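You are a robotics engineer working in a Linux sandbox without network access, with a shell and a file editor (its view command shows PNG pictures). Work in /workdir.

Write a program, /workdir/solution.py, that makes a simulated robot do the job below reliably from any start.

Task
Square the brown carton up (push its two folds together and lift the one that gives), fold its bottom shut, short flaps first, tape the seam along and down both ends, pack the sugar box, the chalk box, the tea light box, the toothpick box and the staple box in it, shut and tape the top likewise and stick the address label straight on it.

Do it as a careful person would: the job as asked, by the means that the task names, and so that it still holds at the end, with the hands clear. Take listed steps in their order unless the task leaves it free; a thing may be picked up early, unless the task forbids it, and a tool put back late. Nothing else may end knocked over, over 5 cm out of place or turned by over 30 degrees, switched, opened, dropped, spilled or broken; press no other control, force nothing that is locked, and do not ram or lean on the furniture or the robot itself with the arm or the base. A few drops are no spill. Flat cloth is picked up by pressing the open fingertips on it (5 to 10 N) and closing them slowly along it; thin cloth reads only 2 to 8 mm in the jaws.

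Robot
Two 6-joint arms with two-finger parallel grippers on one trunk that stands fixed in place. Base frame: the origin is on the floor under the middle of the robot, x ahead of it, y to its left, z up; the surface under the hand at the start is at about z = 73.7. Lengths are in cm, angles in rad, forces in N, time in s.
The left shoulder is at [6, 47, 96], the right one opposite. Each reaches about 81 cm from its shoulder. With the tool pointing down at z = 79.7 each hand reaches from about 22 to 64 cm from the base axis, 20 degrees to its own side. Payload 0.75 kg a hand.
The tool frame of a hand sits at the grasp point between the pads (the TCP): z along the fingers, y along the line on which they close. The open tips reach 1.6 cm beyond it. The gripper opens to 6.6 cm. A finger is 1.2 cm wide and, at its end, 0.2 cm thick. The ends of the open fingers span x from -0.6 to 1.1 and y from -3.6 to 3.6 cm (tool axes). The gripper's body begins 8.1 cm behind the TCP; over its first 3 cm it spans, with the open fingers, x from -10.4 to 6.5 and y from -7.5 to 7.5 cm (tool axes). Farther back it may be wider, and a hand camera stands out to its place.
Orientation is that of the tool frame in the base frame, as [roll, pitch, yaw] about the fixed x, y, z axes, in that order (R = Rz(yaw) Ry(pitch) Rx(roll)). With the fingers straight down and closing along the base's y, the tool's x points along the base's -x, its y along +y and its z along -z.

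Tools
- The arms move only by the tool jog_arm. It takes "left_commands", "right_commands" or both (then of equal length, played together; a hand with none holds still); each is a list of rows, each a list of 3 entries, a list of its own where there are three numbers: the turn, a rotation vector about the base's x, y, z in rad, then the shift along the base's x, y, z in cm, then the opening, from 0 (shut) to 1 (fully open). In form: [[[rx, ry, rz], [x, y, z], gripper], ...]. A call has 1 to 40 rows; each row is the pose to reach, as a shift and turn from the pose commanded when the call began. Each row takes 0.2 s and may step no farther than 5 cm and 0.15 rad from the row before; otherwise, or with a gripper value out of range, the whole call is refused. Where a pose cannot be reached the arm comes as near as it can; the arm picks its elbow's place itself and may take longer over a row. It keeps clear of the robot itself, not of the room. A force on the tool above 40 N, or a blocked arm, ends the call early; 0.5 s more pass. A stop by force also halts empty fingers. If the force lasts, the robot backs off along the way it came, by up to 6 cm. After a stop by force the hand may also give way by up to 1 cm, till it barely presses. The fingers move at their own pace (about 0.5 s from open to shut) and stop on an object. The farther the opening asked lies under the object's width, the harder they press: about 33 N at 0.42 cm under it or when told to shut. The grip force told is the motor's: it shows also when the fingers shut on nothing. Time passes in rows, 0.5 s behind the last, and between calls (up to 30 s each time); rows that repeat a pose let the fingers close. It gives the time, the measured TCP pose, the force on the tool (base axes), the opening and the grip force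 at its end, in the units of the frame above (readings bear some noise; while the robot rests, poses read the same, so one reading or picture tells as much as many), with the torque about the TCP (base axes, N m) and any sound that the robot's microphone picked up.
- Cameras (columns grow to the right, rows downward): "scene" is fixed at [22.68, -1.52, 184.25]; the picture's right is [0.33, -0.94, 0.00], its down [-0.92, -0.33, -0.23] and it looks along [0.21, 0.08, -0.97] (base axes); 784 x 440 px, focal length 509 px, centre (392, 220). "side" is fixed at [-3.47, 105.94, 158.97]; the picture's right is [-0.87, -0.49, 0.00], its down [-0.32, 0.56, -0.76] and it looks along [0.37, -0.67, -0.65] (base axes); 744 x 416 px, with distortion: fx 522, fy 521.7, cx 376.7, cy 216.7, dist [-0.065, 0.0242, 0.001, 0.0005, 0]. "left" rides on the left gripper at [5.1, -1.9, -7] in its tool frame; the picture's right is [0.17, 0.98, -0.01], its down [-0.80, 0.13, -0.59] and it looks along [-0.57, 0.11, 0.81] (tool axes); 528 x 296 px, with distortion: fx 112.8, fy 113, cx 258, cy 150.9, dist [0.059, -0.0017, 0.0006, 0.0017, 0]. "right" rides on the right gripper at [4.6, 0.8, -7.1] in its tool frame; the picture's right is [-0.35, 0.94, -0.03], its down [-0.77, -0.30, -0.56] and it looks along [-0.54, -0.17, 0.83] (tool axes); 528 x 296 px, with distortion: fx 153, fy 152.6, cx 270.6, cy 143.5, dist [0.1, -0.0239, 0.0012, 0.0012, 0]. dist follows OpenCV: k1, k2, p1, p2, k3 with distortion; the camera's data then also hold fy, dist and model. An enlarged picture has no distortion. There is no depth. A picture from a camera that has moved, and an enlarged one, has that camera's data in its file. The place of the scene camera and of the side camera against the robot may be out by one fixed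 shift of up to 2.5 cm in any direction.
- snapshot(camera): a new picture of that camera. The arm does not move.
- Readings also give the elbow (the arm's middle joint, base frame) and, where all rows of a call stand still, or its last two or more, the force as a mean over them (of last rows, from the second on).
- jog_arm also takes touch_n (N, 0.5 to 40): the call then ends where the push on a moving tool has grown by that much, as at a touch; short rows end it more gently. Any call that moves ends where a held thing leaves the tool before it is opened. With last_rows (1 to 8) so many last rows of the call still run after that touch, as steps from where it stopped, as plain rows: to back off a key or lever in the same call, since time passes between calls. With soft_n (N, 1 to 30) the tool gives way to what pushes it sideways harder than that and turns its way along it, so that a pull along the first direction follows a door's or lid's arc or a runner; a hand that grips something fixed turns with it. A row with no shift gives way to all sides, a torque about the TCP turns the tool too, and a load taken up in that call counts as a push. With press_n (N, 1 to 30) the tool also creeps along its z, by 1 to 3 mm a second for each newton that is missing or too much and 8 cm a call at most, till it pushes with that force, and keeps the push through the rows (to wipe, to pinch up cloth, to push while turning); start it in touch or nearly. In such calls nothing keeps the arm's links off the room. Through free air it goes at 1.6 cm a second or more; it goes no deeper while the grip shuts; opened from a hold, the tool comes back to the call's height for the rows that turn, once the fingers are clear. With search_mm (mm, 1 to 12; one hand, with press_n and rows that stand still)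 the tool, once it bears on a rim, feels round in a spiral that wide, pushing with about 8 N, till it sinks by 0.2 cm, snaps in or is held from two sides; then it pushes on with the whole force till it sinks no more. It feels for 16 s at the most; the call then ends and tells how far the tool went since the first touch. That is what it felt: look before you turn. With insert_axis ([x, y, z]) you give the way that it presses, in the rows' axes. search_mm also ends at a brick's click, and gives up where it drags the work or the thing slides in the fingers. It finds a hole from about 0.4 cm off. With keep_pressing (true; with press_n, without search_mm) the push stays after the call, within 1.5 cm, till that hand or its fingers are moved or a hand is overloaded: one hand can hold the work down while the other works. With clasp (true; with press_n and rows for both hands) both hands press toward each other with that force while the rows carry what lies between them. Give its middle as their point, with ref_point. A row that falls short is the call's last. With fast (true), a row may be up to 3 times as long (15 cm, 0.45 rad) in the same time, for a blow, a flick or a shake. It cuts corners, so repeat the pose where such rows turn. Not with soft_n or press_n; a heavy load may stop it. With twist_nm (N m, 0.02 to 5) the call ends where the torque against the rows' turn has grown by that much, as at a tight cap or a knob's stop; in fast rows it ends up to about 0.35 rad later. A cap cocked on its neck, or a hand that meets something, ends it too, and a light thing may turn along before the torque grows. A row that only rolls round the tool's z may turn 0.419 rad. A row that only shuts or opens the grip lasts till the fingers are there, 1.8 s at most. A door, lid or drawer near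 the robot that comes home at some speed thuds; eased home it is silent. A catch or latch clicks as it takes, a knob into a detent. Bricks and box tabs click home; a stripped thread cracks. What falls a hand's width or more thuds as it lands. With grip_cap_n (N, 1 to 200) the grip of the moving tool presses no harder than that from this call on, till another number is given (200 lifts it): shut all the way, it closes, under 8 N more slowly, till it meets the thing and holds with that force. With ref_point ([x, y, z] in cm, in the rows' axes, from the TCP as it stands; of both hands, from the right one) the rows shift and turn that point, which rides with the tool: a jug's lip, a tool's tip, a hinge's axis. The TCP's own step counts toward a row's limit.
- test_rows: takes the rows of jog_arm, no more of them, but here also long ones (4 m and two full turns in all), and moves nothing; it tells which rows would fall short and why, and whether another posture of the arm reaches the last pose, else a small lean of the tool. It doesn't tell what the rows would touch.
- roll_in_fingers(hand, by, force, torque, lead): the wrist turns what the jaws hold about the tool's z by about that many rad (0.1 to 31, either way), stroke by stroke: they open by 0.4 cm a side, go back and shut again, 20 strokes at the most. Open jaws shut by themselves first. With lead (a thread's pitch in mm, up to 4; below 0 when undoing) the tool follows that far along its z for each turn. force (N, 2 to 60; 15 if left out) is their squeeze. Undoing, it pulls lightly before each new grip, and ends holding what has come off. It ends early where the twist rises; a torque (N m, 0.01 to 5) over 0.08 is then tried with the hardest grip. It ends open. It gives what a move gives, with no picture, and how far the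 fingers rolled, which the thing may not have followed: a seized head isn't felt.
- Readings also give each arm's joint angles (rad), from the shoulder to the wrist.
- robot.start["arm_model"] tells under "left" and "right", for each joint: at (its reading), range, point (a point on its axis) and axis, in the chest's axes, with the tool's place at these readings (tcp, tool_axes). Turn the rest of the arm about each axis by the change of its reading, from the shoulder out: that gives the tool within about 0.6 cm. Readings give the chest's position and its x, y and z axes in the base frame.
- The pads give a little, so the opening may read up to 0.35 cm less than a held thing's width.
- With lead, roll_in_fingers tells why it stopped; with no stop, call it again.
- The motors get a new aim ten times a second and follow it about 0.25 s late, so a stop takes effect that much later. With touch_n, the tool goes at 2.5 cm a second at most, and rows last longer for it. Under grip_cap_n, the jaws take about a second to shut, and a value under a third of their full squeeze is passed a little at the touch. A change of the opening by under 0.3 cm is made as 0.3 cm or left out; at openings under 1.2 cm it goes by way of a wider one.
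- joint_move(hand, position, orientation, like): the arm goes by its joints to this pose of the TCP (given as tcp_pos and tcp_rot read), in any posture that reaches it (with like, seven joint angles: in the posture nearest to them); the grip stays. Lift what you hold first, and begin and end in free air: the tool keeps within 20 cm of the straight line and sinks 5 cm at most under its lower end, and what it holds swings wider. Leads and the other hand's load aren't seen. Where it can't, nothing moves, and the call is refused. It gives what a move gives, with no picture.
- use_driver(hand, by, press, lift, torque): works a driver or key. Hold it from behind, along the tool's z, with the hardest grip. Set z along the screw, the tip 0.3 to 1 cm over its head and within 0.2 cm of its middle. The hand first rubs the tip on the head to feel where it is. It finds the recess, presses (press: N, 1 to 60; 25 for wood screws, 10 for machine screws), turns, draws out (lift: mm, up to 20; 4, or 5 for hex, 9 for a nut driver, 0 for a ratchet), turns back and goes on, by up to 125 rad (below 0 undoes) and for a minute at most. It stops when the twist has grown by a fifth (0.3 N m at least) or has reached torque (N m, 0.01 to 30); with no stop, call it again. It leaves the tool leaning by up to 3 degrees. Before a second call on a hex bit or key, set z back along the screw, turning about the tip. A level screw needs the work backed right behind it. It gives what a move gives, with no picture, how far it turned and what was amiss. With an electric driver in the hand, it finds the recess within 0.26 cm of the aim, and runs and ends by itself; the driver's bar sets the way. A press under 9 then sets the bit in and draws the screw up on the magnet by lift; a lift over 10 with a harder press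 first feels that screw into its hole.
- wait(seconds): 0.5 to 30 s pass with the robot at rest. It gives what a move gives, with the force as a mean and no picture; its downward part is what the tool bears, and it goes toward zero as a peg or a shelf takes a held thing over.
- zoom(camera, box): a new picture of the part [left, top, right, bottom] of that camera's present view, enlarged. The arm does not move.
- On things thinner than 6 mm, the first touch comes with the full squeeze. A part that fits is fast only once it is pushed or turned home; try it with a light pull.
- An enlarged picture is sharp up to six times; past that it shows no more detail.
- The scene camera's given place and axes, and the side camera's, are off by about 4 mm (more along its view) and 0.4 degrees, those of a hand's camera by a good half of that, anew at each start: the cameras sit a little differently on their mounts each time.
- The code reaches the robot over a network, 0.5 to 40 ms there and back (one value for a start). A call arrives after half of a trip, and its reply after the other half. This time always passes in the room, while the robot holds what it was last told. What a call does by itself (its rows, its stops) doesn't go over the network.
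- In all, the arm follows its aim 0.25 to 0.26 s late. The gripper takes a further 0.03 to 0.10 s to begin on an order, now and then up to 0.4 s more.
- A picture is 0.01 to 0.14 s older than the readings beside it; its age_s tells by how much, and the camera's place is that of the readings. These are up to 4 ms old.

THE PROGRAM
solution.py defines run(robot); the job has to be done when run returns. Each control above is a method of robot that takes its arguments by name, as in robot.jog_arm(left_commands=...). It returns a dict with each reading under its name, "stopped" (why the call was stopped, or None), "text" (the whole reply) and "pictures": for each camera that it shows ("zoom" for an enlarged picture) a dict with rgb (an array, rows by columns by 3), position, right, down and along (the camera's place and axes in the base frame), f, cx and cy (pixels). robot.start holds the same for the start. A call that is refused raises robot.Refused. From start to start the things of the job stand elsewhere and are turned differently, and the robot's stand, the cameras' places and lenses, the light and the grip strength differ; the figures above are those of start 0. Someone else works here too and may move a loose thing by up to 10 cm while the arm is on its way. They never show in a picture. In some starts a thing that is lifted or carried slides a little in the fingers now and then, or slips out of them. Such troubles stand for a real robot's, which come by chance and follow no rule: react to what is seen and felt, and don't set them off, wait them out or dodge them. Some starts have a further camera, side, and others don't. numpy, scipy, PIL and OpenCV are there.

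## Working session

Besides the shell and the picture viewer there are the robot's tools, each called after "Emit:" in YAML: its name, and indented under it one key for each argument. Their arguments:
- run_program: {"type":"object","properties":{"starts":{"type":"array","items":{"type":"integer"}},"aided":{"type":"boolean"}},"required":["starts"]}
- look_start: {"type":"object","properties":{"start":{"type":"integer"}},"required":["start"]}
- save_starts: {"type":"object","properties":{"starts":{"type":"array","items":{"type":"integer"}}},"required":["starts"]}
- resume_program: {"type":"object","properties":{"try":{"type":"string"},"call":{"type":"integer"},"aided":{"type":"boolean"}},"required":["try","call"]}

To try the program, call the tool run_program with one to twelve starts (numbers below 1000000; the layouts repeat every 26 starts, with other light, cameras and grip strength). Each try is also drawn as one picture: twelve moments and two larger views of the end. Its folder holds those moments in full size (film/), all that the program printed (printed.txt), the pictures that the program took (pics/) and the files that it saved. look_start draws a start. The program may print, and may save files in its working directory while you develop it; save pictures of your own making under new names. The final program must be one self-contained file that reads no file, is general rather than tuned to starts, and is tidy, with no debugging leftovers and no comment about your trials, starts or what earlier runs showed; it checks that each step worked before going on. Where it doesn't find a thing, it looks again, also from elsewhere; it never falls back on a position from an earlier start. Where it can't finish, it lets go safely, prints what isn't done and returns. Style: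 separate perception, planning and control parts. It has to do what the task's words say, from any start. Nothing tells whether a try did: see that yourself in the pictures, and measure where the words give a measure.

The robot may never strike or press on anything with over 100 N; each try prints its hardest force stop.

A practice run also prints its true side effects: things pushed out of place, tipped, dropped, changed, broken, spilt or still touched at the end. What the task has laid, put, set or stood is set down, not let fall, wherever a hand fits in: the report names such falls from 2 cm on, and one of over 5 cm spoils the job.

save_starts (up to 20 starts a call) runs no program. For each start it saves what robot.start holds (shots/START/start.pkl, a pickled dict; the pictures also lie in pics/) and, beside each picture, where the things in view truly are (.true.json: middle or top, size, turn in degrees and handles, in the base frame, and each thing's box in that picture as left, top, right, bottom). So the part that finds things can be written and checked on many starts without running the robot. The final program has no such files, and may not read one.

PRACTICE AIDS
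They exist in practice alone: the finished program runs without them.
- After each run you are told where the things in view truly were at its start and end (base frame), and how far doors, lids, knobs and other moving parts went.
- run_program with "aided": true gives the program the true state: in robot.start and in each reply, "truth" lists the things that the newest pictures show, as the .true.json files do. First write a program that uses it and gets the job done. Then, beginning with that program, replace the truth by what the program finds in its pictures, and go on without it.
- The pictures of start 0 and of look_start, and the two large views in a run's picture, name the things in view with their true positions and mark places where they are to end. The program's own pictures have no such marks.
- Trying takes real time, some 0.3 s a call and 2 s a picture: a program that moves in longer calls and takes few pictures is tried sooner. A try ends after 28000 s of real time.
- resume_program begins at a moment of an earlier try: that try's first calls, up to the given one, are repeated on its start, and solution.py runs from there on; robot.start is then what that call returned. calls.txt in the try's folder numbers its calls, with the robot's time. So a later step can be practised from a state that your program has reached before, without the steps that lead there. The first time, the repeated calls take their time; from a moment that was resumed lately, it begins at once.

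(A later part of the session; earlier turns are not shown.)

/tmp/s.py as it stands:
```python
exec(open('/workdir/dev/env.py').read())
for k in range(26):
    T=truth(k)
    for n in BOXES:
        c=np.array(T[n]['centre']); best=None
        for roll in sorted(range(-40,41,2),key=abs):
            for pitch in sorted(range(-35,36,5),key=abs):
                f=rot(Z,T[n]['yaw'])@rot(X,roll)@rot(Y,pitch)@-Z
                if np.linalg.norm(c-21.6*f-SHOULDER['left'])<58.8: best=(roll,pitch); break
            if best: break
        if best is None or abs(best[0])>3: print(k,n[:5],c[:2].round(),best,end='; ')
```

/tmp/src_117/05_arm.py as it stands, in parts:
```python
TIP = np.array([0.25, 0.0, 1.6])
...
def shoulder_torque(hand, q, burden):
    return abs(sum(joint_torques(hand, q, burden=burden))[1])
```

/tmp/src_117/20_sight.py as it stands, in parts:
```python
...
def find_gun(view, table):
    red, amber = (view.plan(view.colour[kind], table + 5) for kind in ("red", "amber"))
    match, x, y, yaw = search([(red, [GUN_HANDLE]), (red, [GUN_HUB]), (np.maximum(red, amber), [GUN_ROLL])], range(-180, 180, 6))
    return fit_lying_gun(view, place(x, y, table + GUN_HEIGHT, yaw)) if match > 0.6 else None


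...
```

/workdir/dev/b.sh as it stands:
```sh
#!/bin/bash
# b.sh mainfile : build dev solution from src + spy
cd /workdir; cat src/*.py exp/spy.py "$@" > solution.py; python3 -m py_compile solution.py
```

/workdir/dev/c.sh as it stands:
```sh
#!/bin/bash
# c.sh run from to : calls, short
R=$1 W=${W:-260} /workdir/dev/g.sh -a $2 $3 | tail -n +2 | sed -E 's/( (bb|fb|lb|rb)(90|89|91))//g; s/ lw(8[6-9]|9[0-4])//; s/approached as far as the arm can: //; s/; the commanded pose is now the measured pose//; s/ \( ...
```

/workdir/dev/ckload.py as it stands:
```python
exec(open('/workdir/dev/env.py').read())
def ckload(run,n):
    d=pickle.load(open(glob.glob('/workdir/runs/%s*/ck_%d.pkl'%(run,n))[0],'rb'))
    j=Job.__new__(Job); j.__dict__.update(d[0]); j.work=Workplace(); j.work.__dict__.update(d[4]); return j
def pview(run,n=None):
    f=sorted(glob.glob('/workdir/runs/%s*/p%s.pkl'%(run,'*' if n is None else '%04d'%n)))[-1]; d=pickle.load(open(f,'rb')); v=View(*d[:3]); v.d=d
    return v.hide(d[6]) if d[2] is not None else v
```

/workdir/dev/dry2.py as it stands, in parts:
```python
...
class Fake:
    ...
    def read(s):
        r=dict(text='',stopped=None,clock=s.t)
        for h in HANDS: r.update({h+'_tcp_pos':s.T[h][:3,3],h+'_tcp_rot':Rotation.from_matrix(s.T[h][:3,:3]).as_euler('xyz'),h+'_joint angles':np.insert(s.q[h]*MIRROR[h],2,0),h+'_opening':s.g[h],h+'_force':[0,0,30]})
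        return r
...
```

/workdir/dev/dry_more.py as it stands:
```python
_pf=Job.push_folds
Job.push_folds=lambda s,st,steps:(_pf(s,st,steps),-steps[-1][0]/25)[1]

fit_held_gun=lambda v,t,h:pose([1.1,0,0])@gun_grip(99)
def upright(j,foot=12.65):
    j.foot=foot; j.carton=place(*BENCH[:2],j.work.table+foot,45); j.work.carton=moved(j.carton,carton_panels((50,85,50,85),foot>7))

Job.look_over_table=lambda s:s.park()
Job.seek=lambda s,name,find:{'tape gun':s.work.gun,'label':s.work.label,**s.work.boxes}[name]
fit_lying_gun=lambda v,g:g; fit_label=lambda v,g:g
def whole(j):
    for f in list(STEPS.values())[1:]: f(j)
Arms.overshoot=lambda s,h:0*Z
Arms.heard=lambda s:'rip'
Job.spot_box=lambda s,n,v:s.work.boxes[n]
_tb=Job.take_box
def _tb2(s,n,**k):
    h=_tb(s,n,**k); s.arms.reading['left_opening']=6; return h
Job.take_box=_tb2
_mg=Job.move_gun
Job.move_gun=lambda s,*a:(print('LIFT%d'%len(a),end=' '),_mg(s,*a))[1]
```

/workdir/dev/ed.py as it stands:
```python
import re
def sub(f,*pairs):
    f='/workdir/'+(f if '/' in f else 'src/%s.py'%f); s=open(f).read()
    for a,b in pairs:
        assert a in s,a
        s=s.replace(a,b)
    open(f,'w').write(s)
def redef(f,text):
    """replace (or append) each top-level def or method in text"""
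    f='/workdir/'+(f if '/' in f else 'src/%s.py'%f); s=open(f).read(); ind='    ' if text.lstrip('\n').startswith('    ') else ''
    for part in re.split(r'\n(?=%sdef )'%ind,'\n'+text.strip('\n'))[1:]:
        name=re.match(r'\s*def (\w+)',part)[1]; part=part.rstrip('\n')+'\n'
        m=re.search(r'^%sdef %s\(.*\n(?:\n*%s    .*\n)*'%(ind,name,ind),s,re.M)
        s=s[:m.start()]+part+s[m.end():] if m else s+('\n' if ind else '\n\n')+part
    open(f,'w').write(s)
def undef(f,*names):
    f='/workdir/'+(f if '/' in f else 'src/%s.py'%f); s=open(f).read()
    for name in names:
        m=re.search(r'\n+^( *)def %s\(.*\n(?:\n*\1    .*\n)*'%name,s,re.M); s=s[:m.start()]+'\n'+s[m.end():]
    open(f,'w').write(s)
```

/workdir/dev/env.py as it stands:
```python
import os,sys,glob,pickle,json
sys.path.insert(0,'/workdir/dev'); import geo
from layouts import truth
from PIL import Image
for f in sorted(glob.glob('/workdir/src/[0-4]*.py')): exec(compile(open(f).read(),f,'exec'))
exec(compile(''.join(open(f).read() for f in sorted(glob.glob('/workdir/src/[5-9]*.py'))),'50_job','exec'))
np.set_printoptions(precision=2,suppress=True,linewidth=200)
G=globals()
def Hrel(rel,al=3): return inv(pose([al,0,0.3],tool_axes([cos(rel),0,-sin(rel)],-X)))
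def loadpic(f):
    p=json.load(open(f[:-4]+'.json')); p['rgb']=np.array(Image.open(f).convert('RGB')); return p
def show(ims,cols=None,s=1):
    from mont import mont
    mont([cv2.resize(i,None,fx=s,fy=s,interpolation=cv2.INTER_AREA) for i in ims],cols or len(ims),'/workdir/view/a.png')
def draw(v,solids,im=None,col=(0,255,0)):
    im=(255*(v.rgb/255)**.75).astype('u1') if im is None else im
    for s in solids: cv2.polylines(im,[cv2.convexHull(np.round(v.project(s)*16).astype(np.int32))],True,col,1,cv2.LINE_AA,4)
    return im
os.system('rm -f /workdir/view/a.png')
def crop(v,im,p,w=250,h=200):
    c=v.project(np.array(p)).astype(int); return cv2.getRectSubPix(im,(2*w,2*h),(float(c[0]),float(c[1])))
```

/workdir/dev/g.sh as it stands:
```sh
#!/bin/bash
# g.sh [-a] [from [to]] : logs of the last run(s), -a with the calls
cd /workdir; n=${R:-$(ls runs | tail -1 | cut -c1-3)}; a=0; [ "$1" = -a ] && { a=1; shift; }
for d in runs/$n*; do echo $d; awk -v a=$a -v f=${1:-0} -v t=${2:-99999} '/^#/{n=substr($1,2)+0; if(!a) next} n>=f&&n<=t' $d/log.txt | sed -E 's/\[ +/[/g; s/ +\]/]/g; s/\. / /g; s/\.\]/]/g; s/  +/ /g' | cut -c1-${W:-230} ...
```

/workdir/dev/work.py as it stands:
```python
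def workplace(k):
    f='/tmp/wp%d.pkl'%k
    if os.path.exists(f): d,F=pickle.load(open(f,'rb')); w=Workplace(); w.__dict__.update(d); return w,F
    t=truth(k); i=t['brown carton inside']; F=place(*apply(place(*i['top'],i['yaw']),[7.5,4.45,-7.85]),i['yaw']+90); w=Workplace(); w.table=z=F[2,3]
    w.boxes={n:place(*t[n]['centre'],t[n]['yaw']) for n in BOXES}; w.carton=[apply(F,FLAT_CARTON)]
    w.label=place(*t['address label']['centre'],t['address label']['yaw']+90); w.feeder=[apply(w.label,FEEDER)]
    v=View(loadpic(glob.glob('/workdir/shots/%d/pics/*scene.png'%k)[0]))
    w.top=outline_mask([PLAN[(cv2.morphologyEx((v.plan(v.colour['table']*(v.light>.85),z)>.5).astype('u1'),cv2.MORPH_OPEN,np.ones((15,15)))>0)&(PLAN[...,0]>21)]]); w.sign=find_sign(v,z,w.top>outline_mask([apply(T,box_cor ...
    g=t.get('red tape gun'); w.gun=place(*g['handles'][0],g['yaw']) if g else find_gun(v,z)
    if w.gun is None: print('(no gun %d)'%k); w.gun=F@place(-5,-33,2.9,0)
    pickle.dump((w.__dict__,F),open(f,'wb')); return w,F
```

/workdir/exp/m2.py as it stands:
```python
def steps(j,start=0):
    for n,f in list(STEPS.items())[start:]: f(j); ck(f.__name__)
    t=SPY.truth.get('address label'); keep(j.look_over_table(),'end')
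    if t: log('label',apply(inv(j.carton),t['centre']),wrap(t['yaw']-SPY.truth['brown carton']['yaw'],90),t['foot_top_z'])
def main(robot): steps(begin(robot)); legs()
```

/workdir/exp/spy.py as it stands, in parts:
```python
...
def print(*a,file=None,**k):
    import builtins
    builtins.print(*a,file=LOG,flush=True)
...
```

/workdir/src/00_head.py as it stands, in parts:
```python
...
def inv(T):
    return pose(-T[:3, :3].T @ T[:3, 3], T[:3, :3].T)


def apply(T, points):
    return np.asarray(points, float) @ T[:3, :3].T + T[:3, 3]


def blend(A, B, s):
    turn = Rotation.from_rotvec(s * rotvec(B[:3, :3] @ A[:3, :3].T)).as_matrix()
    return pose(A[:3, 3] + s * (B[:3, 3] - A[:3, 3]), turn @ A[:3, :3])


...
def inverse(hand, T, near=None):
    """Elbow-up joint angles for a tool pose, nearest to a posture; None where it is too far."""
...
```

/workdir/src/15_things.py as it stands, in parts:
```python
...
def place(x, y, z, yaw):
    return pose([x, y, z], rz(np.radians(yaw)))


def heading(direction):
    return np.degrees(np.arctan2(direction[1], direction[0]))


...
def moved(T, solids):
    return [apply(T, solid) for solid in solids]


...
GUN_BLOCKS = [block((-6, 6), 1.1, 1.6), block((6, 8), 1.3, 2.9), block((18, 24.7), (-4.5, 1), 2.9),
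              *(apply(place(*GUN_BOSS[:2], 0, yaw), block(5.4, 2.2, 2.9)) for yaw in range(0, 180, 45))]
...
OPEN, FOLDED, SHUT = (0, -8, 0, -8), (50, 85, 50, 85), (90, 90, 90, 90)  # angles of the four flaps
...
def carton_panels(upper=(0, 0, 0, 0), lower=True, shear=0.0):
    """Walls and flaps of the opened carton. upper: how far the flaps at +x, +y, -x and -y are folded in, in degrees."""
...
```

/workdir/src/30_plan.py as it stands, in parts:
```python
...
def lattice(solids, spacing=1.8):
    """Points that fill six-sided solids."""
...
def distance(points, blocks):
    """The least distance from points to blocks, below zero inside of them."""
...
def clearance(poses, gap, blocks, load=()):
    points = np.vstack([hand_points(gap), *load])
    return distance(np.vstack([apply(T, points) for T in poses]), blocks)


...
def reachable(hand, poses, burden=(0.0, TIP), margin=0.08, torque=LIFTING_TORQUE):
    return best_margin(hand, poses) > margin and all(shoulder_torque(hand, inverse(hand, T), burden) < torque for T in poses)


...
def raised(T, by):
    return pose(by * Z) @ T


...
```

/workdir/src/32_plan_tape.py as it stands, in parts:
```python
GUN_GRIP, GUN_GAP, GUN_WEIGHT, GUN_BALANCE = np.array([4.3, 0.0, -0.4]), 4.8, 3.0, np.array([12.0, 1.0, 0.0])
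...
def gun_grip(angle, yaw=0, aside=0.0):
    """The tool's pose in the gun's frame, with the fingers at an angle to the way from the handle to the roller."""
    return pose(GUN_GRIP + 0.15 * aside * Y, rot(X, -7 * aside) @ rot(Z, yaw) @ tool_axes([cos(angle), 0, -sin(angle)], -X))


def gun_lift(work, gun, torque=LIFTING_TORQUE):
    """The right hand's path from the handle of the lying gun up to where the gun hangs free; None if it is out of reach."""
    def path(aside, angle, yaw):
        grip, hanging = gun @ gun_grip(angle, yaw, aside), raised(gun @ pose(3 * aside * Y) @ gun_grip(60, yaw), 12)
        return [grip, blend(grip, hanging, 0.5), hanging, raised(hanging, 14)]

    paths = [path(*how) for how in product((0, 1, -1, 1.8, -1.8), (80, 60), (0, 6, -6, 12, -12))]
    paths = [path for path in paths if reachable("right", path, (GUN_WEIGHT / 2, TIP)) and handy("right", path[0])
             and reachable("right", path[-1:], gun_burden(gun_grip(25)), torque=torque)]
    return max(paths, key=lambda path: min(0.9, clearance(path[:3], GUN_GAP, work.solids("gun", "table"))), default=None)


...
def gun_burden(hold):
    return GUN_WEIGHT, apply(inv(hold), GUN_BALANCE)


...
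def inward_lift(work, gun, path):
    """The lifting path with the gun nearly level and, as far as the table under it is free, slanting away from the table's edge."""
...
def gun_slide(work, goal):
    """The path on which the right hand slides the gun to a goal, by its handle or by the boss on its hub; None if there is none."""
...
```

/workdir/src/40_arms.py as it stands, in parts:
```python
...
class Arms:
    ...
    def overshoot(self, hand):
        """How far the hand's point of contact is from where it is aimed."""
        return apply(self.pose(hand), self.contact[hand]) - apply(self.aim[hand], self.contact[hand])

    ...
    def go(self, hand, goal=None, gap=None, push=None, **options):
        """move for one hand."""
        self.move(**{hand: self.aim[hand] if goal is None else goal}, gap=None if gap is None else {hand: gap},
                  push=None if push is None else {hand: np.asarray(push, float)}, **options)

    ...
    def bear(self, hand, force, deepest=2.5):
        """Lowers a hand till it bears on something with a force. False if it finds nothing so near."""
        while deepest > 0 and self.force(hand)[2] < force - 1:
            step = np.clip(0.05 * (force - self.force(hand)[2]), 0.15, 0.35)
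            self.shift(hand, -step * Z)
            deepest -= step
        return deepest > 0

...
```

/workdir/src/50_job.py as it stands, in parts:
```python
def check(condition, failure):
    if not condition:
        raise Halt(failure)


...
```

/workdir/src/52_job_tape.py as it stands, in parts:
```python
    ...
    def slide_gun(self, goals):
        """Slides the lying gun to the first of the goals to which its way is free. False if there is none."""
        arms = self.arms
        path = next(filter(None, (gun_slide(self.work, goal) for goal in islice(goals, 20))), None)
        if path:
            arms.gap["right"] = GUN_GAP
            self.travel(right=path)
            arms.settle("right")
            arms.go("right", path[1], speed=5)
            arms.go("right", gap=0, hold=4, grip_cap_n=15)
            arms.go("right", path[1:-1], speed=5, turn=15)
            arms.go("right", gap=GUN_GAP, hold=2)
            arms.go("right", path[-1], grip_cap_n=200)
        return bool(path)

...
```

```bash
cd /workdir && dev/c.sh 129_start19 546 575 | cut -c1-110; cat > /tmp/t3.py <<'E'
exec(open('/workdir/dev/ckload.py').read())
j=ckload('128_start25',656)
v=pview('128_start25',662); g=find_gun(v,j.work.table); j.work.gun=g
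p=gun_slide(j.work,j.gun_home); print(np.round(inv(g)@p[1],2))
import inspect; print(inspect.signature(show), inspect.signature(draw), inspect.signature(crop))
E
python3 /tmp/t3.py
```

```text
#547 r [64.7 -38.4 86.7] e [.6 -12.2 4.2] F [-9 -1 -1] o 4.8 | C[42.3 12.8 80.1] -44 90
#548 r [63.8 -25.9 82.4] e [-.3 .3 -.1] F [-10 -4 1] o 4.8 | bt50 ft53 C[42.3 12.8 80.1] -44 90
#549 r [64.3 -26.2 82.6] e [.2 0 .1] F [0 1 0] o 4.8 | bt50 ft53 C[42.3 12.8 80.1] -44 90
#550 r [65.5 -26.6 75.8] e [.2 -.5 .2] F [-10 -4 2] o 4.8 | C[42.3 12.8 80.1] -44 90
#551 r [65.7 -26.1 75.7] e [.4 0 .1] F [8 4 6] o 2.3 | C[42.3 12.8 80.1] -44 90
#552 r [63.3 -25.5 75.8] e [.4 -.4 .1] F [13 6 -3] o 2.2 | bt50 ft53 C[42.3 12.8 80.1] -44 90
#553 r [63.3 -25.4 75.8] e [.4 -.3 .2] F [5 3 -4] o 4.8 | bt50 ft53 C[42.3 12.8 80.1] -44 90
#554 r [62.1 -25.3 82.6] e [.4 -.3 .1] F [10 5 -1] o 4.8 | bt50 ft53 C[42.3 12.8 80.1] -44 90
#555 r [14.3 -77.8 105.4] e [4.3 -1.8 -.6] F [2 -4 1] o 4.8 | C[42.3 12.8 80.1] -44 90
#556 r [10 -76 106] e [0 -0 0] F [1 -5 1] o 4.8 | C[42.3 12.8 80.1] -44 90
#563 r [59.7 -39.6 92.7] e [-.4 -14.4 9.2] F [-8 0 0] o 4.8 | C[42.3 12.8 80.1] -44 90
#564 r [60.2 -25.1 83.6] e [.1 .1 .1] F [-8 -4 -1] o 4.8 | bt50 ft53 C[42.3 12.8 80.1] -44 90
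#566 r [61.2 -25.1 77.6] e [0 0 .2] F [-8 -3 1] o 4.8 | bt50 rt89 C[42.3 12.8 80.1] -44 90
#567 r [61.5 -25.2 75.7] e [0 -0 .1] F [-8 -4 2] o 4.8 | bt50 rt89 C[42.3 12.8 80.1] -44 90
#568 r [61.7 -25.4 75.7] e [.2 -.2 .1] F [-6 -4 2] o 2.4 | bt50 rt89 C[42.3 12.8 80.1] -44 90
#569 r [61.1 -25.3 76.3] e [-.8 -.2 -25.6] F [-8 -3 -1] o 2.2 | bt50 rt89 C[42.3 12.8 80.1] -44 90
 !569 stopped in row 4 (right hand): the force on the tool passed its limit at 40 N (the reading
#570 | bt50 rt89 C[42.3 12.8 80.1] -44 90
Trying again: stopped in row 4 (right hand): the force on the tool passed its limit at 40 N (the readings are 
#571 l [9.8 75.8 106.2] e [0 -0 .1] F [1 5 2] o .0 r [61.1 -25.3 76.3] e [0 0 0] F [1 1 -3] o 2.2 | bt50 rt89 
#572 l [9.8 75.7 106.1] e [-.1 -.1 .1] F [0 5 2] o 2.0 | bt50 rt89 C[42.3 12.8 80.1] -44 90
#573 r [59.8 -25.3 83.1] e [-.1 .1 0] F [0 2 -7] o 2.2 | bt50 ft53 rt89 C[42.3 12.8 80.1] -44 90
#574 r [57.2 -26.3 82] e [1.9 .9 3.5] F [20 8 8] o 2.2 | bt50 ft53 rt89 C[42.3 12.8 80.1] -44 90
#575 r [43.5 -31.3 115] e [.1 .1 -.7] F [4 1 -4] o 2.2 | C[42.3 12.8 80.1] -44 90
[[-1.    0.    0.   13.25]
 [-0.    1.    0.    2.5 ]
 [ 0.    0.   -1.    3.6 ]
 [ 0.    0.    0.    1.  ]]
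(ims, cols=None, s=1) (v, solids, im=None, col=(0, 255, 0)) (v, im, p, w=250, h=200)
```

```bash
cd /workdir && cat > /tmp/t1.py <<'E'
exec(open('/workdir/dev/ckload.py').read())
np.set_printoptions(precision=1,suppress=True)
j=ckload('128_start19',528); w=j.work
print(sorted(glob.glob('/workdir/runs/129_start19/p056*')))
v=pview('129_start19',562)
g=find_gun(v,w.table); print('seen',g[:3,3],heading(g[:3,0])); w.gun=g
w.carton=moved(place(38,8,80,46),carton_panels(FOLDED,False))
p=gun_lift(w,g); print('lift',p is not None); p=p or gun_lift(w,g,11)
print(inv(g)@p[0])
s=inward_lift(w,g,p); print('slanted',s is not p)
for A,B in zip(s,s[1:]):
    for k in (0,.25,.5,.75):
        T=blend(A,B,k); print(apply(T,TIP),round(clearance([T],2.0,w.feeder),1),round(shoulder_torque('right',inverse('right',T),gun_burden(gun_grip(25))),1),inverse('right',T))
print('gun-feeder',distance(apply(g,lattice(GUN_BLOCKS,1)),w.feeder))
im=draw(v,w.feeder+moved(g,GUN_BLOCKS)); show([crop(v,im,g[:3,3],300,260)])
E
python3 /tmp/t1.py; grep -A3 "^569" runs/129_start19/calls.txt | cut -c1-300
```

```text
['/workdir/runs/129_start19/p0562.pkl', '/workdir/runs/129_start19/p0565.pkl']
seen [ 56.6 -24.7  77.6] -6.246554445296994
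lift True
[[ 1.   0.2  0.2  4.3]
 [ 0.2 -1.   0.   0. ]
 [ 0.2  0.  -1.  -0.4]
 [ 0.   0.   0.   1. ]]
slanted False
[ 61.4 -25.1  75.6] 0.8 11.4 [ 0.4  1.   1.  -0.1  1.  -2.8]
[ 61.5 -25.1  77.2] 1.2 11.3 [ 0.4  0.9  1.1 -0.1  1.  -2.8]
[ 61.6 -25.1  78.7] 1.7 11.2 [ 0.4  0.9  1.1 -0.1  0.9 -2.8]
[ 61.6 -25.1  80.2] 2.4 11.0 [ 0.4  0.8  1.2 -0.1  0.9 -2.8]
[ 61.7 -25.1  81.7] 3.1 10.9 [ 0.4  0.8  1.2 -0.1  0.8 -2.8]
[ 61.8 -25.1  83.3] 3.9 10.8 [ 0.4  0.7  1.3 -0.2  0.8 -2.7]
[ 61.8 -25.   84.8] 4.9 10.7 [ 0.4  0.7  1.3 -0.2  0.8 -2.7]
[ 61.9 -25.   86.4] 5.8 10.5 [ 0.4  0.6  1.3 -0.2  0.7 -2.7]
[ 61.9 -25.   87.9] 7.0 10.4 [ 0.4  0.6  1.4 -0.3  0.7 -2.7]
[ 61.9 -25.   91.4] 9.9 10.4 [ 0.4  0.6  1.3 -0.2  0.8 -2.7]
[ 61.9 -25.   94.9] 13.1 10.3 [ 0.4  0.5  1.2 -0.2  0.9 -2.7]
[ 61.9 -25.   98.4] 16.5 10.3 [ 0.4  0.5  1.1 -0.2  1.  -2.7]
gun-feeder 1.0716312612626924
569 1286.6 s jog_arm
570 1287.4 s joint_move
571 1288.1 s jog_arm
572 1289.5 s jog_arm
```

View /workdir/view/a.png

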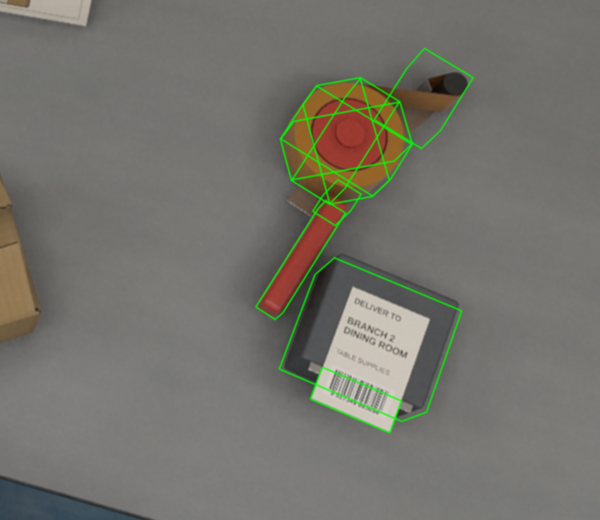

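```bash
cd /workdir && cat src/50_job.py
```

```text
def check(condition, failure):
    if not condition:
        raise Halt(failure)


class Job:
    """The steps of the job."""

    def __init__(self, robot):
        self.arms, self.work = Arms(robot), Workplace()
        self.sight, self.overview = Sight(robot, self.arms), None
        self.flat = self.tube = self.carton = self.gun_home = self.gun_hold = self.gun_seat = self.taken_at = None
        self.foot, self.far_flap, self.handled = LONG_HINGE + FLAP, 0, set()

    def travel(self, load=(), tries=3, **paths):
        """Brings the hands through free air to the beginnings of their paths."""
        arms, blocks = self.arms, self.work.solids()
        for hand in set(HANDS) - set(paths):
            blocks = blocks + moved(arms.base[hand], arm_solids(hand, arms.joints(hand), arms.opening(hand)))
        for hand in paths:
            if arms.adrift[hand]:
                arms.restart(hand)
        routes = {hand: route(hand, arms.solve(hand, arms.aim[hand], arms.joints(hand)), [inv(arms.base[hand]) @ T for T in path],
                              arms.gap[hand], moved(inv(arms.base[hand]), blocks), load) for hand, path in paths.items()}
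        try:
            arms.follow(**routes)
        except FellShort:
            check(tries > 1, "an arm could not get to its place")
            self.travel(load, tries - 1, **paths)

    def park(self, *hands):
        away = {hand: [parked(hand)] for hand in hands or HANDS if apart(self.arms.aim[hand], parked(hand)) > 4}
        if away:
            self.travel(**away)

    def let_go(self):
        """Eases off, sets down what the hands carry and takes them out of the way."""
        arms = self.arms
        with suppress(Halt):
            arms.move(**both(arms.pose), push=both(lambda _: 0 * Z))
        for hand in HANDS:
            with suppress(Halt):
                self.withdraw(hand)
        with suppress(Halt):
            self.park()

    def withdraw(self, hand):
        arms, work = self.arms, self.work
        gun, box = hand == "right" and self.gun_hold is not None and self.holds_gun(), hand == "left" and arms.gap[hand] + 3 < arms.opening(hand)
        if not gun and not box:
            arms.burden[hand], arms.contact[hand] = (0.0, TIP), TIP
            arms.go(hand, gap=min(arms.opening(hand) + 2, FULL_OPENING), hold=2)
        if apart(arms.aim[hand], parked(hand)) > 4:
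            with suppress(Halt):
                arms.go(hand, way_out(hand, arms.aim[hand], 5.0, work.solids()), speed=6)
            arms.draw_in(hand)
        if gun:
            self.park("left")
            self.put_gun(bench_room(work.table))
        elif box:
            self.travel(left=[raised(self.taken_at, 4.5), self.taken_at], load=[block(5, 2.6, 3)])
            self.set_box_down(self.taken_at)

    def persist(self, step, look=None, tries=3):
        """Does a step. Where it fails, lets go, looks how things stand and begins it anew."""
        for _ in range(tries - 1):
            try:
                return step()
            except Halt as failure:
                print(f"Trying again: {failure}.")
                self.let_go()
                if look:
                    look()
        return step()

    def look_over_table(self):
        self.park()
        self.overview = self.sight.look([block((22, 78), (-72, 66), (74, 78))], 0, 0.1)
        return self.overview

    def views(self):
        yield self.overview
        yield self.look_over_table()
        for hand, y in product(HANDS, (45, 15)):
            self.travel(**{hand: [pose([38, SIDE[hand] * y, 104], DOWN)]})
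            view = self.sight.from_hand(hand)
            self.park()
            yield view

    def seek(self, name, find):
        """Finds a thing in the latest overview, else in a new one, else from the hands."""
        return first((T for T in map(find, self.views()) if T is not None), f"the {name} is nowhere to be seen")

    def spot_box(self, name, view):
        work = self.work
        covered = view.plan(view.paint(work.solids("table", "platform", "sign", *BOXES)), work.table + BOXES[name][0][2])
        return find_box(view, name, work.table, work.top > covered, name in self.handled)

    def seek_boxes(self, names):
        self.work.boxes = {name: self.seek(name, partial(self.spot_box, name)) for name in names}

    def survey(self):
        """Finds all things while the carton lies flat."""
        work = self.work
        self.look_over_table()
        self.flat = self.seek("carton", lambda view: find_flat_carton(view, *((74, 3) if work.table is None else (work.table,))))
        work.table, work.carton = self.flat[2, 3], [apply(self.flat, FLAT_CARTON)]
        work.top = find_table(self.overview, work.table)
        self.seek_boxes(BOXES)
        work.gun = self.seek("tape gun", lambda view: find_gun(view, work.table))
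        work.label = self.seek("label", lambda view: find_label(view, work.table))
        work.feeder = moved(work.label, [FEEDER, LABEL_END])
        others = self.overview.paint([apply(T, box_corners(name) * 1.2) for name, T in work.boxes.items()] + work.feeder)
        work.sign = find_sign(self.overview, work.table, work.top > self.overview.plan(others, work.table))

    def calibrate(self):
        """Learns where the hands truly are, and where the scene camera is, from views of the flat carton."""
        arms = self.arms
        self.survey()
        for hand in HANDS:
            found = first((found for found in map(self.measure_arm, [hand] * 3) if found), f"the {hand} arm could not be measured")
            arms.zero[hand], arms.base[hand], arms.mount[hand] = found
            arms.aim[hand] = arms.pose(hand)
        middle = pose(np.mean([SHOULDER[hand] - apply(arms.base[hand], SHOULDER[hand]) for hand in HANDS], axis=0))
        self.sight.correction, self.work.table = middle, self.work.table + middle[2, 3]
        for hand in HANDS:
            arms.base[hand], arms.aim[hand] = middle @ arms.base[hand], middle @ arms.aim[hand]
        self.survey()
        self.gun_home = self.work.gun

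    def measure_arm(self, hand):
        looks, before = [], self.flat
        for T in viewpoints(hand, before[:3, 3], self.work.solids()):
            self.travel(**{hand: [T]})
            self.arms.call("wait", seconds=0.5)
            looks.append((self.arms.joints(hand), self.sight.from_hand(hand).hide([apply(self.work.gun, GUN_ROLL)], 2)))
        self.park()
        return fit_arm(hand, looks, before) if self.flat_unmoved() else None

    def flat_unmoved(self):
        now = fit_flat_carton(self.sight.look(self.work.carton), self.flat, 0.001)
        if now is not None and apart(now, self.flat) < 0.4:
            return True
        self.survey()
        return False

    def take_box(self, name, **limits):
        """Grips a box with the left hand and lifts it. Returns the tool's pose in the box's frame."""
        arms, work = self.arms, self.work
        arms.gap["left"], hovering = FULL_OPENING, None
        for _ in range(4):
            grasp, hold = first(box_grasps(work, name, work.boxes[name], **limits), f"the {name} cannot be gripped where it lies now")
            if hovering is not None and travel_time(grasp, hovering, 1.5, 17) < 1:
                break
            self.travel(left=[backed(grasp, 6), grasp])
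            arms.settle("left")
            hovering, box = grasp, self.spot_box(name, self.sight.from_hand("left"))
            check(box is not None, f"the {name} is not where it was seen")
            work.boxes[name] = box
        for path in ([backed(grasp, 4), backed(grasp, 0.9)], grasp):
            arms.go("left", path, speed=6)
            check(arms.overshoot("left")[2] < 0.85, f"the fingers came down on something at the {name}")
        arms.go("left", gap=0, hold=4, grip_cap_n=14)
        self.taken_at = grasp
        self.handled.add(name)
        self.check_box(name)
        arms.go("left", raised(grasp, 4.5), speed=8)
        self.check_box(name)
        return hold

    def check_box(self, name):
        check(min(abs(self.arms.opening("left") + 0.1 - across) for across in BOXES[name][0][1:]) < 0.45, f"the {name} is not between the fingers")

    def set_box_down(self, tool):
        self.arms.go("left", raised(tool, 0.1), speed=6)
        self.arms.go("left", gap=FULL_OPENING, hold=2)
        self.arms.go("left", backed(tool, 6), grip_cap_n=200)

    def draw_box(self, name):
        """Draws a box that cannot be gripped where it lies into better reach."""
        arms, near = self.arms, self.work.boxes[name][0, 3] < 32
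        path, arms.gap["left"] = (dragging(self.work, name), 0.0) if near else (raking(self.work, name), 3.0)
        self.travel(left=path)
        arms.settle("left")
        if near:
            arms.go("left", path[1], speed=5)
            arms.go("left", push=-6 * Z)
            arms.bear("left", 7, 1.2)
            arms.go("left", path[2] @ inv(path[1]) @ arms.aim["left"], speed=3)
        arms.go("left", path[3:] if near else path[1:], push=0 * Z, speed=6)
        self.look_over_table()
        self.seek_boxes(self.work.boxes)

    def set_box_aside(self, name, room):
        """Takes a box and sets it down on a free spot or, if it is out of reach, draws it nearer."""
        work = self.work
        _, hold = next(box_grasps(work, name, work.boxes[name]), (None, None))
        if hold is None:
            self.draw_box(name)
            return
        spot = free_spot(work, name, hold, room)
        hold = self.take_box(name)
        self.travel(left=[raised(spot @ hold, 4.5), spot @ hold], load=[apply(inv(hold), box_corners(name))])
        self.check_box(name)
        self.set_box_down(spot @ hold)
        work.boxes[name] = spot

    def set_gun_aside(self):
        """Slides the tape gun away from the carton's fold or, where its way isn't free, lays it elsewhere."""
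        room = [apply(self.flat, block(1.5, (-24, -17), (0, 10)))]
        if not self.slide_gun(spot for spot in gun_spots(self.work, self.work.gun, room) if fold_starts(self.flat, spot, 1.3)):
            self.move_gun(room + bench_room(self.work.table))

    def make_room(self):
        """Moves boxes and tape gun out of the way of the hands that will open the carton."""
        work = self.work
        for _ in range(14):
            room = needed_room(self.flat)
            crowding = [name for name, T in work.boxes.items() if distance(lattice([apply(T, box_corners(name))]), room) < 0]
            if crowding:
                self.set_box_aside(min(crowding, key=lambda name: np.linalg.norm(work.boxes[name][:3, 3] - SHOULDER["left"])), room)
                continue
            if fold_starts(self.flat, work.gun) is not None:
                return
            self.set_gun_aside()
            self.survey()
        raise Halt("the things round the carton could not be moved aside")

    def find_carton(self, guess, shape, spread=()):
        """Looks at the opened carton, which should be near the guess and have this shape. None if it isn't so."""
        for margin in (7, 18):
            view = self.sight.look(moved(guess, shape(*[0] * len(spread))), margin)
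            found = fit_carton(view, guess, shape, spread)
            if found and apart(found[0], guess) < margin - 2:
                self.work.carton = moved(found[0], shape(*found[1]))
                return found
        return None

    def fold_tip(self, hand):
        return apply(self.arms.pose(hand), FOLD_FINGER[hand])

    def touch_folds(self, heights):
        """Sets a fingertip of each hand against its fold, at a height over the table. Returns the hands' poses."""
        arms = self.arms
        for _ in range(3):
            self.persist(self.make_room, self.survey, 5)
            starts = fold_starts(self.flat, self.work.gun)
            beside = both(lambda hand: off_fold(hand, self.flat, starts[hand]))
            arms.gap.update(FOLD_GAP)
            self.travel(**both(lambda hand: [raised(beside[hand], 7), starts[hand], on_fold(hand, self.flat, starts[hand], 90)]))
            if self.flat_unmoved():
                break
        arms.move(**both(lambda hand: raised(beside[hand], 0.6)), speed=8, hold=1)
        table = {}
        for _ in range(8):
            if len(table) < 2:
                arms.move(**{hand: raised(arms.aim[hand], -0.35) for hand in HANDS if hand not in table})
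                table = {hand: self.fold_tip(hand)[2] for hand in HANDS if arms.force(hand)[2] > 7} | table
        check(len(table) == 2, "the fingertips did not find the table")
        for _ in range(18):
            low = both(lambda hand: table[hand] + heights[hand] - self.fold_tip(hand)[2])
            steps = {hand: np.sign(by) * np.clip(abs(by), 0.12, 0.3) for hand, by in low.items() if not -0.14 < by < 0.1}
            if steps:
                arms.move(**{hand: raised(arms.aim[hand], step) for hand, step in steps.items()}, speed=2)
        arms.drag = both(lambda _: np.zeros(6))
        arms.move(**both(lambda hand: starts[hand] @ inv(beside[hand]) @ arms.aim[hand]), speed=2)
        return both(lambda hand: at(self.fold_tip(hand), starts[hand][:3, :3], FOLD_FINGER[hand]))

    def push_folds(self, starts, steps):
        """Pushes the folds together; each step is an angle of the carton and a force. Returns how far apart they are."""
        left, right = (apply(starts[hand], FOLD_FINGER[hand]) * [1, 1, 0] for hand in HANDS)
        along, across, strongest = self.flat[:3, 0], unit(left - right), strongest_push(left, right)
        for angle, force in steps:
            self.arms.move(**both(lambda hand: on_fold(hand, self.flat, starts[hand], angle)), speed=3.5,
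                           push=both(lambda hand: -SIDE[hand] * min(force, strongest) * rot(along, -0.41 * angle) @ across))
        return np.linalg.norm(self.fold_tip("left") - self.fold_tip("right"))

    def open_carton(self, height):
        """Pushes the folds together and lifts the right one, touched at a height over the table, till the walls stand square."""
        starts = self.touch_folds({"left": 0.2, "right": height})
        width = self.push_folds(starts, [(2, 5)])
        check(width > 35.3, "a fingertip went over its fold")
        narrower = width - self.push_folds(starts, [(5, 20), (12, 18), (22, 14), (30, 6)])
        if not 0.5 < narrower < 2.4:
            self.push_folds(starts, [(5, 4)])
            raise Halt("the fold did not give")
        self.push_folds(starts, [(40, 5), (55, 4), (72, 4), (90, 3)])
        self.flat = pose(centring(self.flat)) @ self.flat

    def overbend(self):
        """Leans the opened carton over so far that it springs back square."""
        arms, flat, across = self.arms, self.flat, self.flat[:3, 1]
        arms.go("right", push=3 * across - 8 * Z)
        arms.bear("right", 10)
        top = on_upper_wall(flat)
        arms.go("left", [backed(arms.aim["left"], 6), pose(14 * across + 2.5 * Z) @ top, raised(top, 2.5), raised(top, 0.3)], push=0 * Z)
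        check(arms.bear("left", 11), "the carton did not open")
        arms.move(right=backed(arms.aim["right"], 6), push={"right": 0 * Z, "left": 2 * across - 4 * Z}, speed=6)
        leaning = [pose(fold_arc(flat, angle) - fold_arc(flat, 90)) @ arms.aim["left"] for angle in range(89, 135, 9)]
        arms.go("left", leaning, push=-4 * Z, speed=5)
        arms.call("wait", seconds=8)
        arms.go("left", leaning[::-1] + [raised(leaning[0], 3)], push=0 * Z, speed=6)
        self.see_tube(flat @ pose(8.5 * Y))

    def grip_flaps(self, paths):
        """Goes along the paths, shuts the fingers and checks that each hand has a flap."""
        self.arms.move(**paths, speed=7)
        self.arms.move(gap=dict.fromkeys(paths, 0), hold=4, grip_cap_n=200)
        check(all(0.08 < self.arms.opening(hand) < 0.9 for hand in paths), "a flap was missed")

    def upend(self):
        """Takes the lying carton by the two short flaps that face the robot and stands it up."""
        arms, middle, approach, turning = self.arms, pose([35, 0, self.work.table]), {}, {}
        for hand in HANDS:
            approach[hand], turning[hand] = upending(hand, self.tube, middle, self.foot)
        arms.gap.update(both(lambda _: 6.0))
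        self.travel(**both(lambda hand: approach[hand] + turning[hand]))
        self.grip_flaps(approach)
        arms.move(**turning, speed=7)
        arms.move(gap=both(lambda _: 3.5), hold=3)
        self.expect_carton(lying(middle, self.foot, 90), OPEN)

    def bench(self):
        x, y, yaw = BENCH if self.foot > LID + 1 else TOP_BENCH
        return place(x, y, self.carton[2, 3], yaw)

    def turn_to_bench(self):
        """Lifts the upright carton by its short flaps and turns it to where both hands can work on it."""
        arms, upright, bench = self.arms, raised(self.carton, 0.5), self.bench()
        holds = both(lambda hand: flap_grip(hand, -15, 5, 1))
        if apart(arms.aim["left"], upright) > 25:
            arms.gap.update(both(lambda _: 6.0))
            self.travel(**both(lambda hand: [raised(upright @ holds[hand], 6), bench @ holds[hand]]))
        self.grip_flaps(both(lambda hand: upright @ holds[hand]))
        arms.move(**both(lambda hand: [raised(blend(upright, raised(bench, 0.5), share), up) @ holds[hand]
                                       for share, up in ((0, 1.5), (0.33, 1.5), (0.66, 1.5), (1, 1.5), (1, 0.2))]), speed=8)
        arms.move(gap=both(lambda _: 3), hold=3)
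        arms.move(**both(lambda hand: raised(bench @ holds[hand], 4.5)), speed=6)
        self.expect_carton(bench, OPEN)
        self.park()
        self.see_carton(OPEN)

    def expect_carton(self, carton, flaps):
        self.carton, self.work.carton = carton, moved(carton, carton_panels(flaps, self.foot > LID + 1))

    def see_carton(self, flaps):
        """Finds the upright carton, whose upper flaps should stand at about these angles, and returns their angles."""
        found = self.find_carton(self.carton, lambda shear, *more: carton_panels(np.add(flaps, more), self.foot > LID + 1, shear), [4] + [25] * 4)
        check(found, "the carton does not stand as it should")
        self.carton = found[0]
        return np.add(flaps, found[1][1:])

    def centre_carton(self, flaps):
        """Slides the carton back to the bench if it has strayed. Returns its pose."""
        if travel_time(self.carton, self.bench(), 1.8, 4.5) > 1:
            self.slide_carton(self.bench(), flaps)
        return self.carton

    def fold_short_flap(self, hand, other):
        """Folds a hand's short flap well past shut, so that it stays mostly down, while the other hand backs the far end wall."""
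        arms, carton = self.arms, self.carton
        backing, inward = sliding(self.work, other, carton, carton, (3.2, 2))[:3], -SIDE[hand] * carton[:3, 1]

        def pushing(*angles, up=0.0):
            return [raised(carton @ short_flap_push(hand, angle), up) for angle in angles]

        self.travel(**{hand: pushing(-20, 135, up=4.5), other: backing})
        arms.move(**{hand: pushing(-20, -20), other: backing[1:]}, speed=8)
        for angles, force in (((-5, 10), 5), ((25, 40), 5), ((60, 80, 100), 1)):
            arms.move(**{hand: pushing(*angles)}, push={hand: force * inward - 3 * sin(angles[-1]) * Z, other: -force * inward}, speed=8)
        arms.move(**{hand: pushing(120, 135)}, push={hand: -1.5 * inward - 3 * Z, other: 0 * Z}, speed=8)
        check(arms.overshoot(hand)[2] < 1.2, "a short flap did not go down")
        arms.call("wait", seconds=12)
        arms.go(hand, pushing(120, 90, 60), push=0 * Z, speed=8)
        arms.move(**{hand: pushing(40, up=2) + pushing(20, up=5), other: backing[1::-1]}, speed=8)

    def fold_short_flaps(self, splay):
        self.centre_carton((0, -8, -splay, -8))
        self.arms.gap.update(both(lambda _: 0.0))
        for hand, other, flaps in (("right", "left", (0, -8, -splay, 70)), ("left", "right", (0, 70, -splay, 70))):
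            self.fold_short_flap(hand, other)
            self.park()
            check(self.see_carton(flaps)[2 - SIDE[hand]] > 35, "a short flap did not stay down")

    def fold_far_flap(self, far, span):
        """Takes the far long flap and folds it nearly shut. Till it covers the short flaps, the right hand holds them down."""
        arms, rest = self.arms, self.far_flap
        arms.gap.update(left=5.0, right=FULL_OPENING)
        self.travel(left=[far(rest, 8, 4), far(rest), far(45), far(80)])
        arms.go("left", far(rest, 4.5, 2.5 * cos(2 * rest)))
        self.grip_flaps({"left": far(rest)})
        if not rest:
            self.travel(right=[span(12), span(0)])
            arms.go("right", [span(8), span(0)], speed=6)
            arms.go("left", [far(15), far(30), far(45)], speed=5)
            self.far_flap = 36
            arms.move([far(45), far(68)], [span(4), span(10)], speed=6)
        arms.go("left", [far(68), far(80)], speed=6)

    def fold_long_flaps(self, splay):
        """Folds the far long flap over the short ones, then the near one over all three."""
        arms, carton = self.arms, self.centre_carton((self.far_flap, 80, -splay, 80))

        def far(*how):
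            return carton @ far_flap_grip(12 if splay else 0, *how)

        def near(angle, up=0.0):
            return raised(carton @ near_flap_push(angle), up)

        self.fold_far_flap(far, lambda up: carton @ spanning(-3.8 if splay else -0.8, up))
        self.expect_carton(carton, (80, 90, -splay, 90))
        self.travel(right=[near(-18 - splay, 5), near(0), near(90)])
        arms.go("right", near(-18 - splay))
        for angles in ((-splay, -splay / 2), (0, 20), (40, 55), (68, 80)):
            level = 6 * cos(angles[-1]) * carton[:3, 0]
            arms.move(right=[near(angle) for angle in angles], push={"right": level - 6 * sin(angles[-1]) * Z, "left": -level}, speed=5)
        arms.move(gap={"left": 1.5}, push={"right": -9 * Z, "left": 0 * Z}, hold=2)
        arms.go("left", far(78, 4.5), speed=5)
        arms.go("right", [near(85), near(90, -0.4)], speed=3, push=-18 * Z)
        arms.go("left", pose(8 * Z + 4 * carton[:3, 0]) @ far(40, 10))
        arms.call("wait", seconds=12)
        arms.go("right", [near(90, 3), near(90, 9)], speed=5, push=0 * Z)
        self.expect_carton(carton, FOLDED)
        self.park()
        check(min(self.see_carton(FOLDED)[::2]) > 25, "a long flap did not stay down")

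    def slide_carton(self, goal, flaps):
        """Takes the carton between the fingertips and slides it to a place."""
        arms = self.arms
        paths = both(lambda hand: sliding(self.work, hand, self.carton, goal))
        arms.gap.update(both(lambda _: 0.0))
        self.travel(**paths)
        arms.move(**both(lambda hand: paths[hand][1]))
        for steps in ((2,), (3, 4, 5, 6), (7, 8, 9, 10)):
            along = blend(self.carton, goal, (np.mean(steps) - 2) / 8)[:3, 1]
            arms.move(**both(lambda hand: [paths[hand][step] for step in steps]), push=both(lambda hand: -4.5 * SIDE[hand] * along), speed=4)
        arms.move(**both(lambda hand: paths[hand][-2]), push=both(lambda _: 0 * Z), speed=4)
        arms.move(**both(lambda hand: paths[hand][-1]))
        self.expect_carton(goal, flaps)
        self.park()
        self.see_carton(flaps)
```

```bash
cd /workdir && cat > /tmp/e.py <<'E'
exec(open('/workdir/dev/ed.py').read())
sub('32_plan_tape',
("""reachable("right", path, (GUN_WEIGHT / 2, TIP)) and handy""","""reachable("right", path, (GUN_WEIGHT / 2, TIP), torque=torque - 0.3) and handy"""))
sub('52_job_tape',("""            arms.go("right", path[1], speed=5)
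            arms.go("right", gap=0, hold=4, grip_cap_n=15)
            arms.go("right", path[1:-1], speed=5, turn=15)
""","""            arms.go("right", raised(path[1], 0.8), speed=4)
            check(arms.overshoot("right")[2] < 1, "the fingers came down on the tape gun")
            arms.bear("right", 12, 0.7)
            arms.go("right", gap=0, hold=4, grip_cap_n=15)
            arms.go("right", [raised(T, arms.aim["right"][2, 3] - path[1][2, 3]) for T in path[1:-1]], speed=5, turn=15)
"""))
E
python3 /tmp/e.py && cat dev/all.sh && (timeout 570 dev/all.sh 'whole(j)' 2>&1 | cut -c1-220 | tail -40)
```

```text
#!/bin/bash
cd /workdir; (python3 dev/dry2.py "$1" $(seq 0 12) > /tmp/d1.txt 2>&1 &  python3 dev/dry2.py "$1" $(seq 13 25) > /tmp/d2.txt 2>&1; wait); cat /tmp/d1.txt /tmp/d2.txt | sed -E 's/ [0-9]+ calls [0-9]+s//; s/array//g; s/  +/ /g' | cut -c1-200 | uniq | tr '\n' ';' | cut -c1-900
LIFT0 0;h4 b21 1;h4 b3 2;h6 b31 3 overbend/l/jump#53=(([-1.39, 0.25, -0.01]), ([-0.89, 0.27, -0.52])) upend/r/jump#61=(([-1.87, 0.21, 2.06]), ([-1.28, 0.21, 1.48]));4;b4 5;h6 6;h6 h4 7;h2 8;b4 9;LIFT0 10;h12 11;LIFT0 12;
```

```bash
cd /workdir && wc /tmp/d1.txt /tmp/d2.txt; head -c 1500 /tmp/d1.txt; grep -n "LIFT" dev/dry2.py | cut -c1-260; ps aux | grep dry2 | head -3; free -g | head -2
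```

```text
  13   80  454 /tmp/d1.txt
  18  131  710 /tmp/d2.txt
  31  211 1164 total
LIFT0 0 464 calls 1222s
h4 b21 1 484 calls 1252s
h4 b3 2 469 calls 1224s
h6 b31 3 470 calls 1236s overbend/l/jump#53=(array([-1.39,  0.25, -0.01]), array([-0.89,  0.27, -0.52])) upend/r/jump#61=(array([-1.87,  0.21,  2.06]), array([-1.28,  0.21,  1.48]))
4 476 calls 1218s
b4 5 461 calls 1182s
h6 6 474 calls 1216s
h6 h4 7 486 calls 1256s
h2 8 477 calls 1241s
b4 9 473 calls 1226s
LIFT0 10 483 calls 1256s
h12 11 470 calls 1219s
LIFT0 12 469 calls 1228s
agent    21790  0.0  0.0   4320  2628 ?        S    15:13   0:00 grep dry2
               total        used        free      shared  buff/cache   available
Mem:               3           0           3           0           0           3
```

```bash
cd /workdir && cat /tmp/d2.txt | cut -c1-200; grep -rn "LIFT[0-9'%]" dev/*.py | cut -c1-300
```

```text
b5 b19 13 482 calls 1250s
h14 14 474 calls 1233s
LIFT0 15 464 calls 1219s
h13 16 472 calls 1244s
h6 17 454 calls 1183s
h6 LIFT0 18 491 calls 1281s
Trying again: the toothpick box cannot be taken from above.
Trying again: the toothpick box cannot be taken from above.
Trying again: the toothpick box cannot be taken from above.
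Trying again: the toothpick box cannot be taken from above.
FAIL [('whole', 12), ('fill', 883), ('pack', 790), ('persist', 76), ('<lambda>', 790), ('fetch_box', 786)] Halt: the toothpick box cannot be taken from above
19 360 calls 913s
b10 20 469 calls 1202s
h7 h12 21 500 calls 1283s
b8 b22 22 486 calls 1253s
h14 23 467 calls 1228s
h11 24 478 calls 1230s
h4 b14 25 475 calls 1241s
dev/dry_more.py:21:Job.move_gun=lambda s,*a:(print('LIFT%d'%len(a),end=' '),_mg(s,*a))[1]
```

```bash
cd /workdir && dev/b.sh exp/m2.py; df -h /workdir | tail -1; du -sh runs
```

```text
/dev/vda        252G   13G   70G  15% /
11G	runs
```

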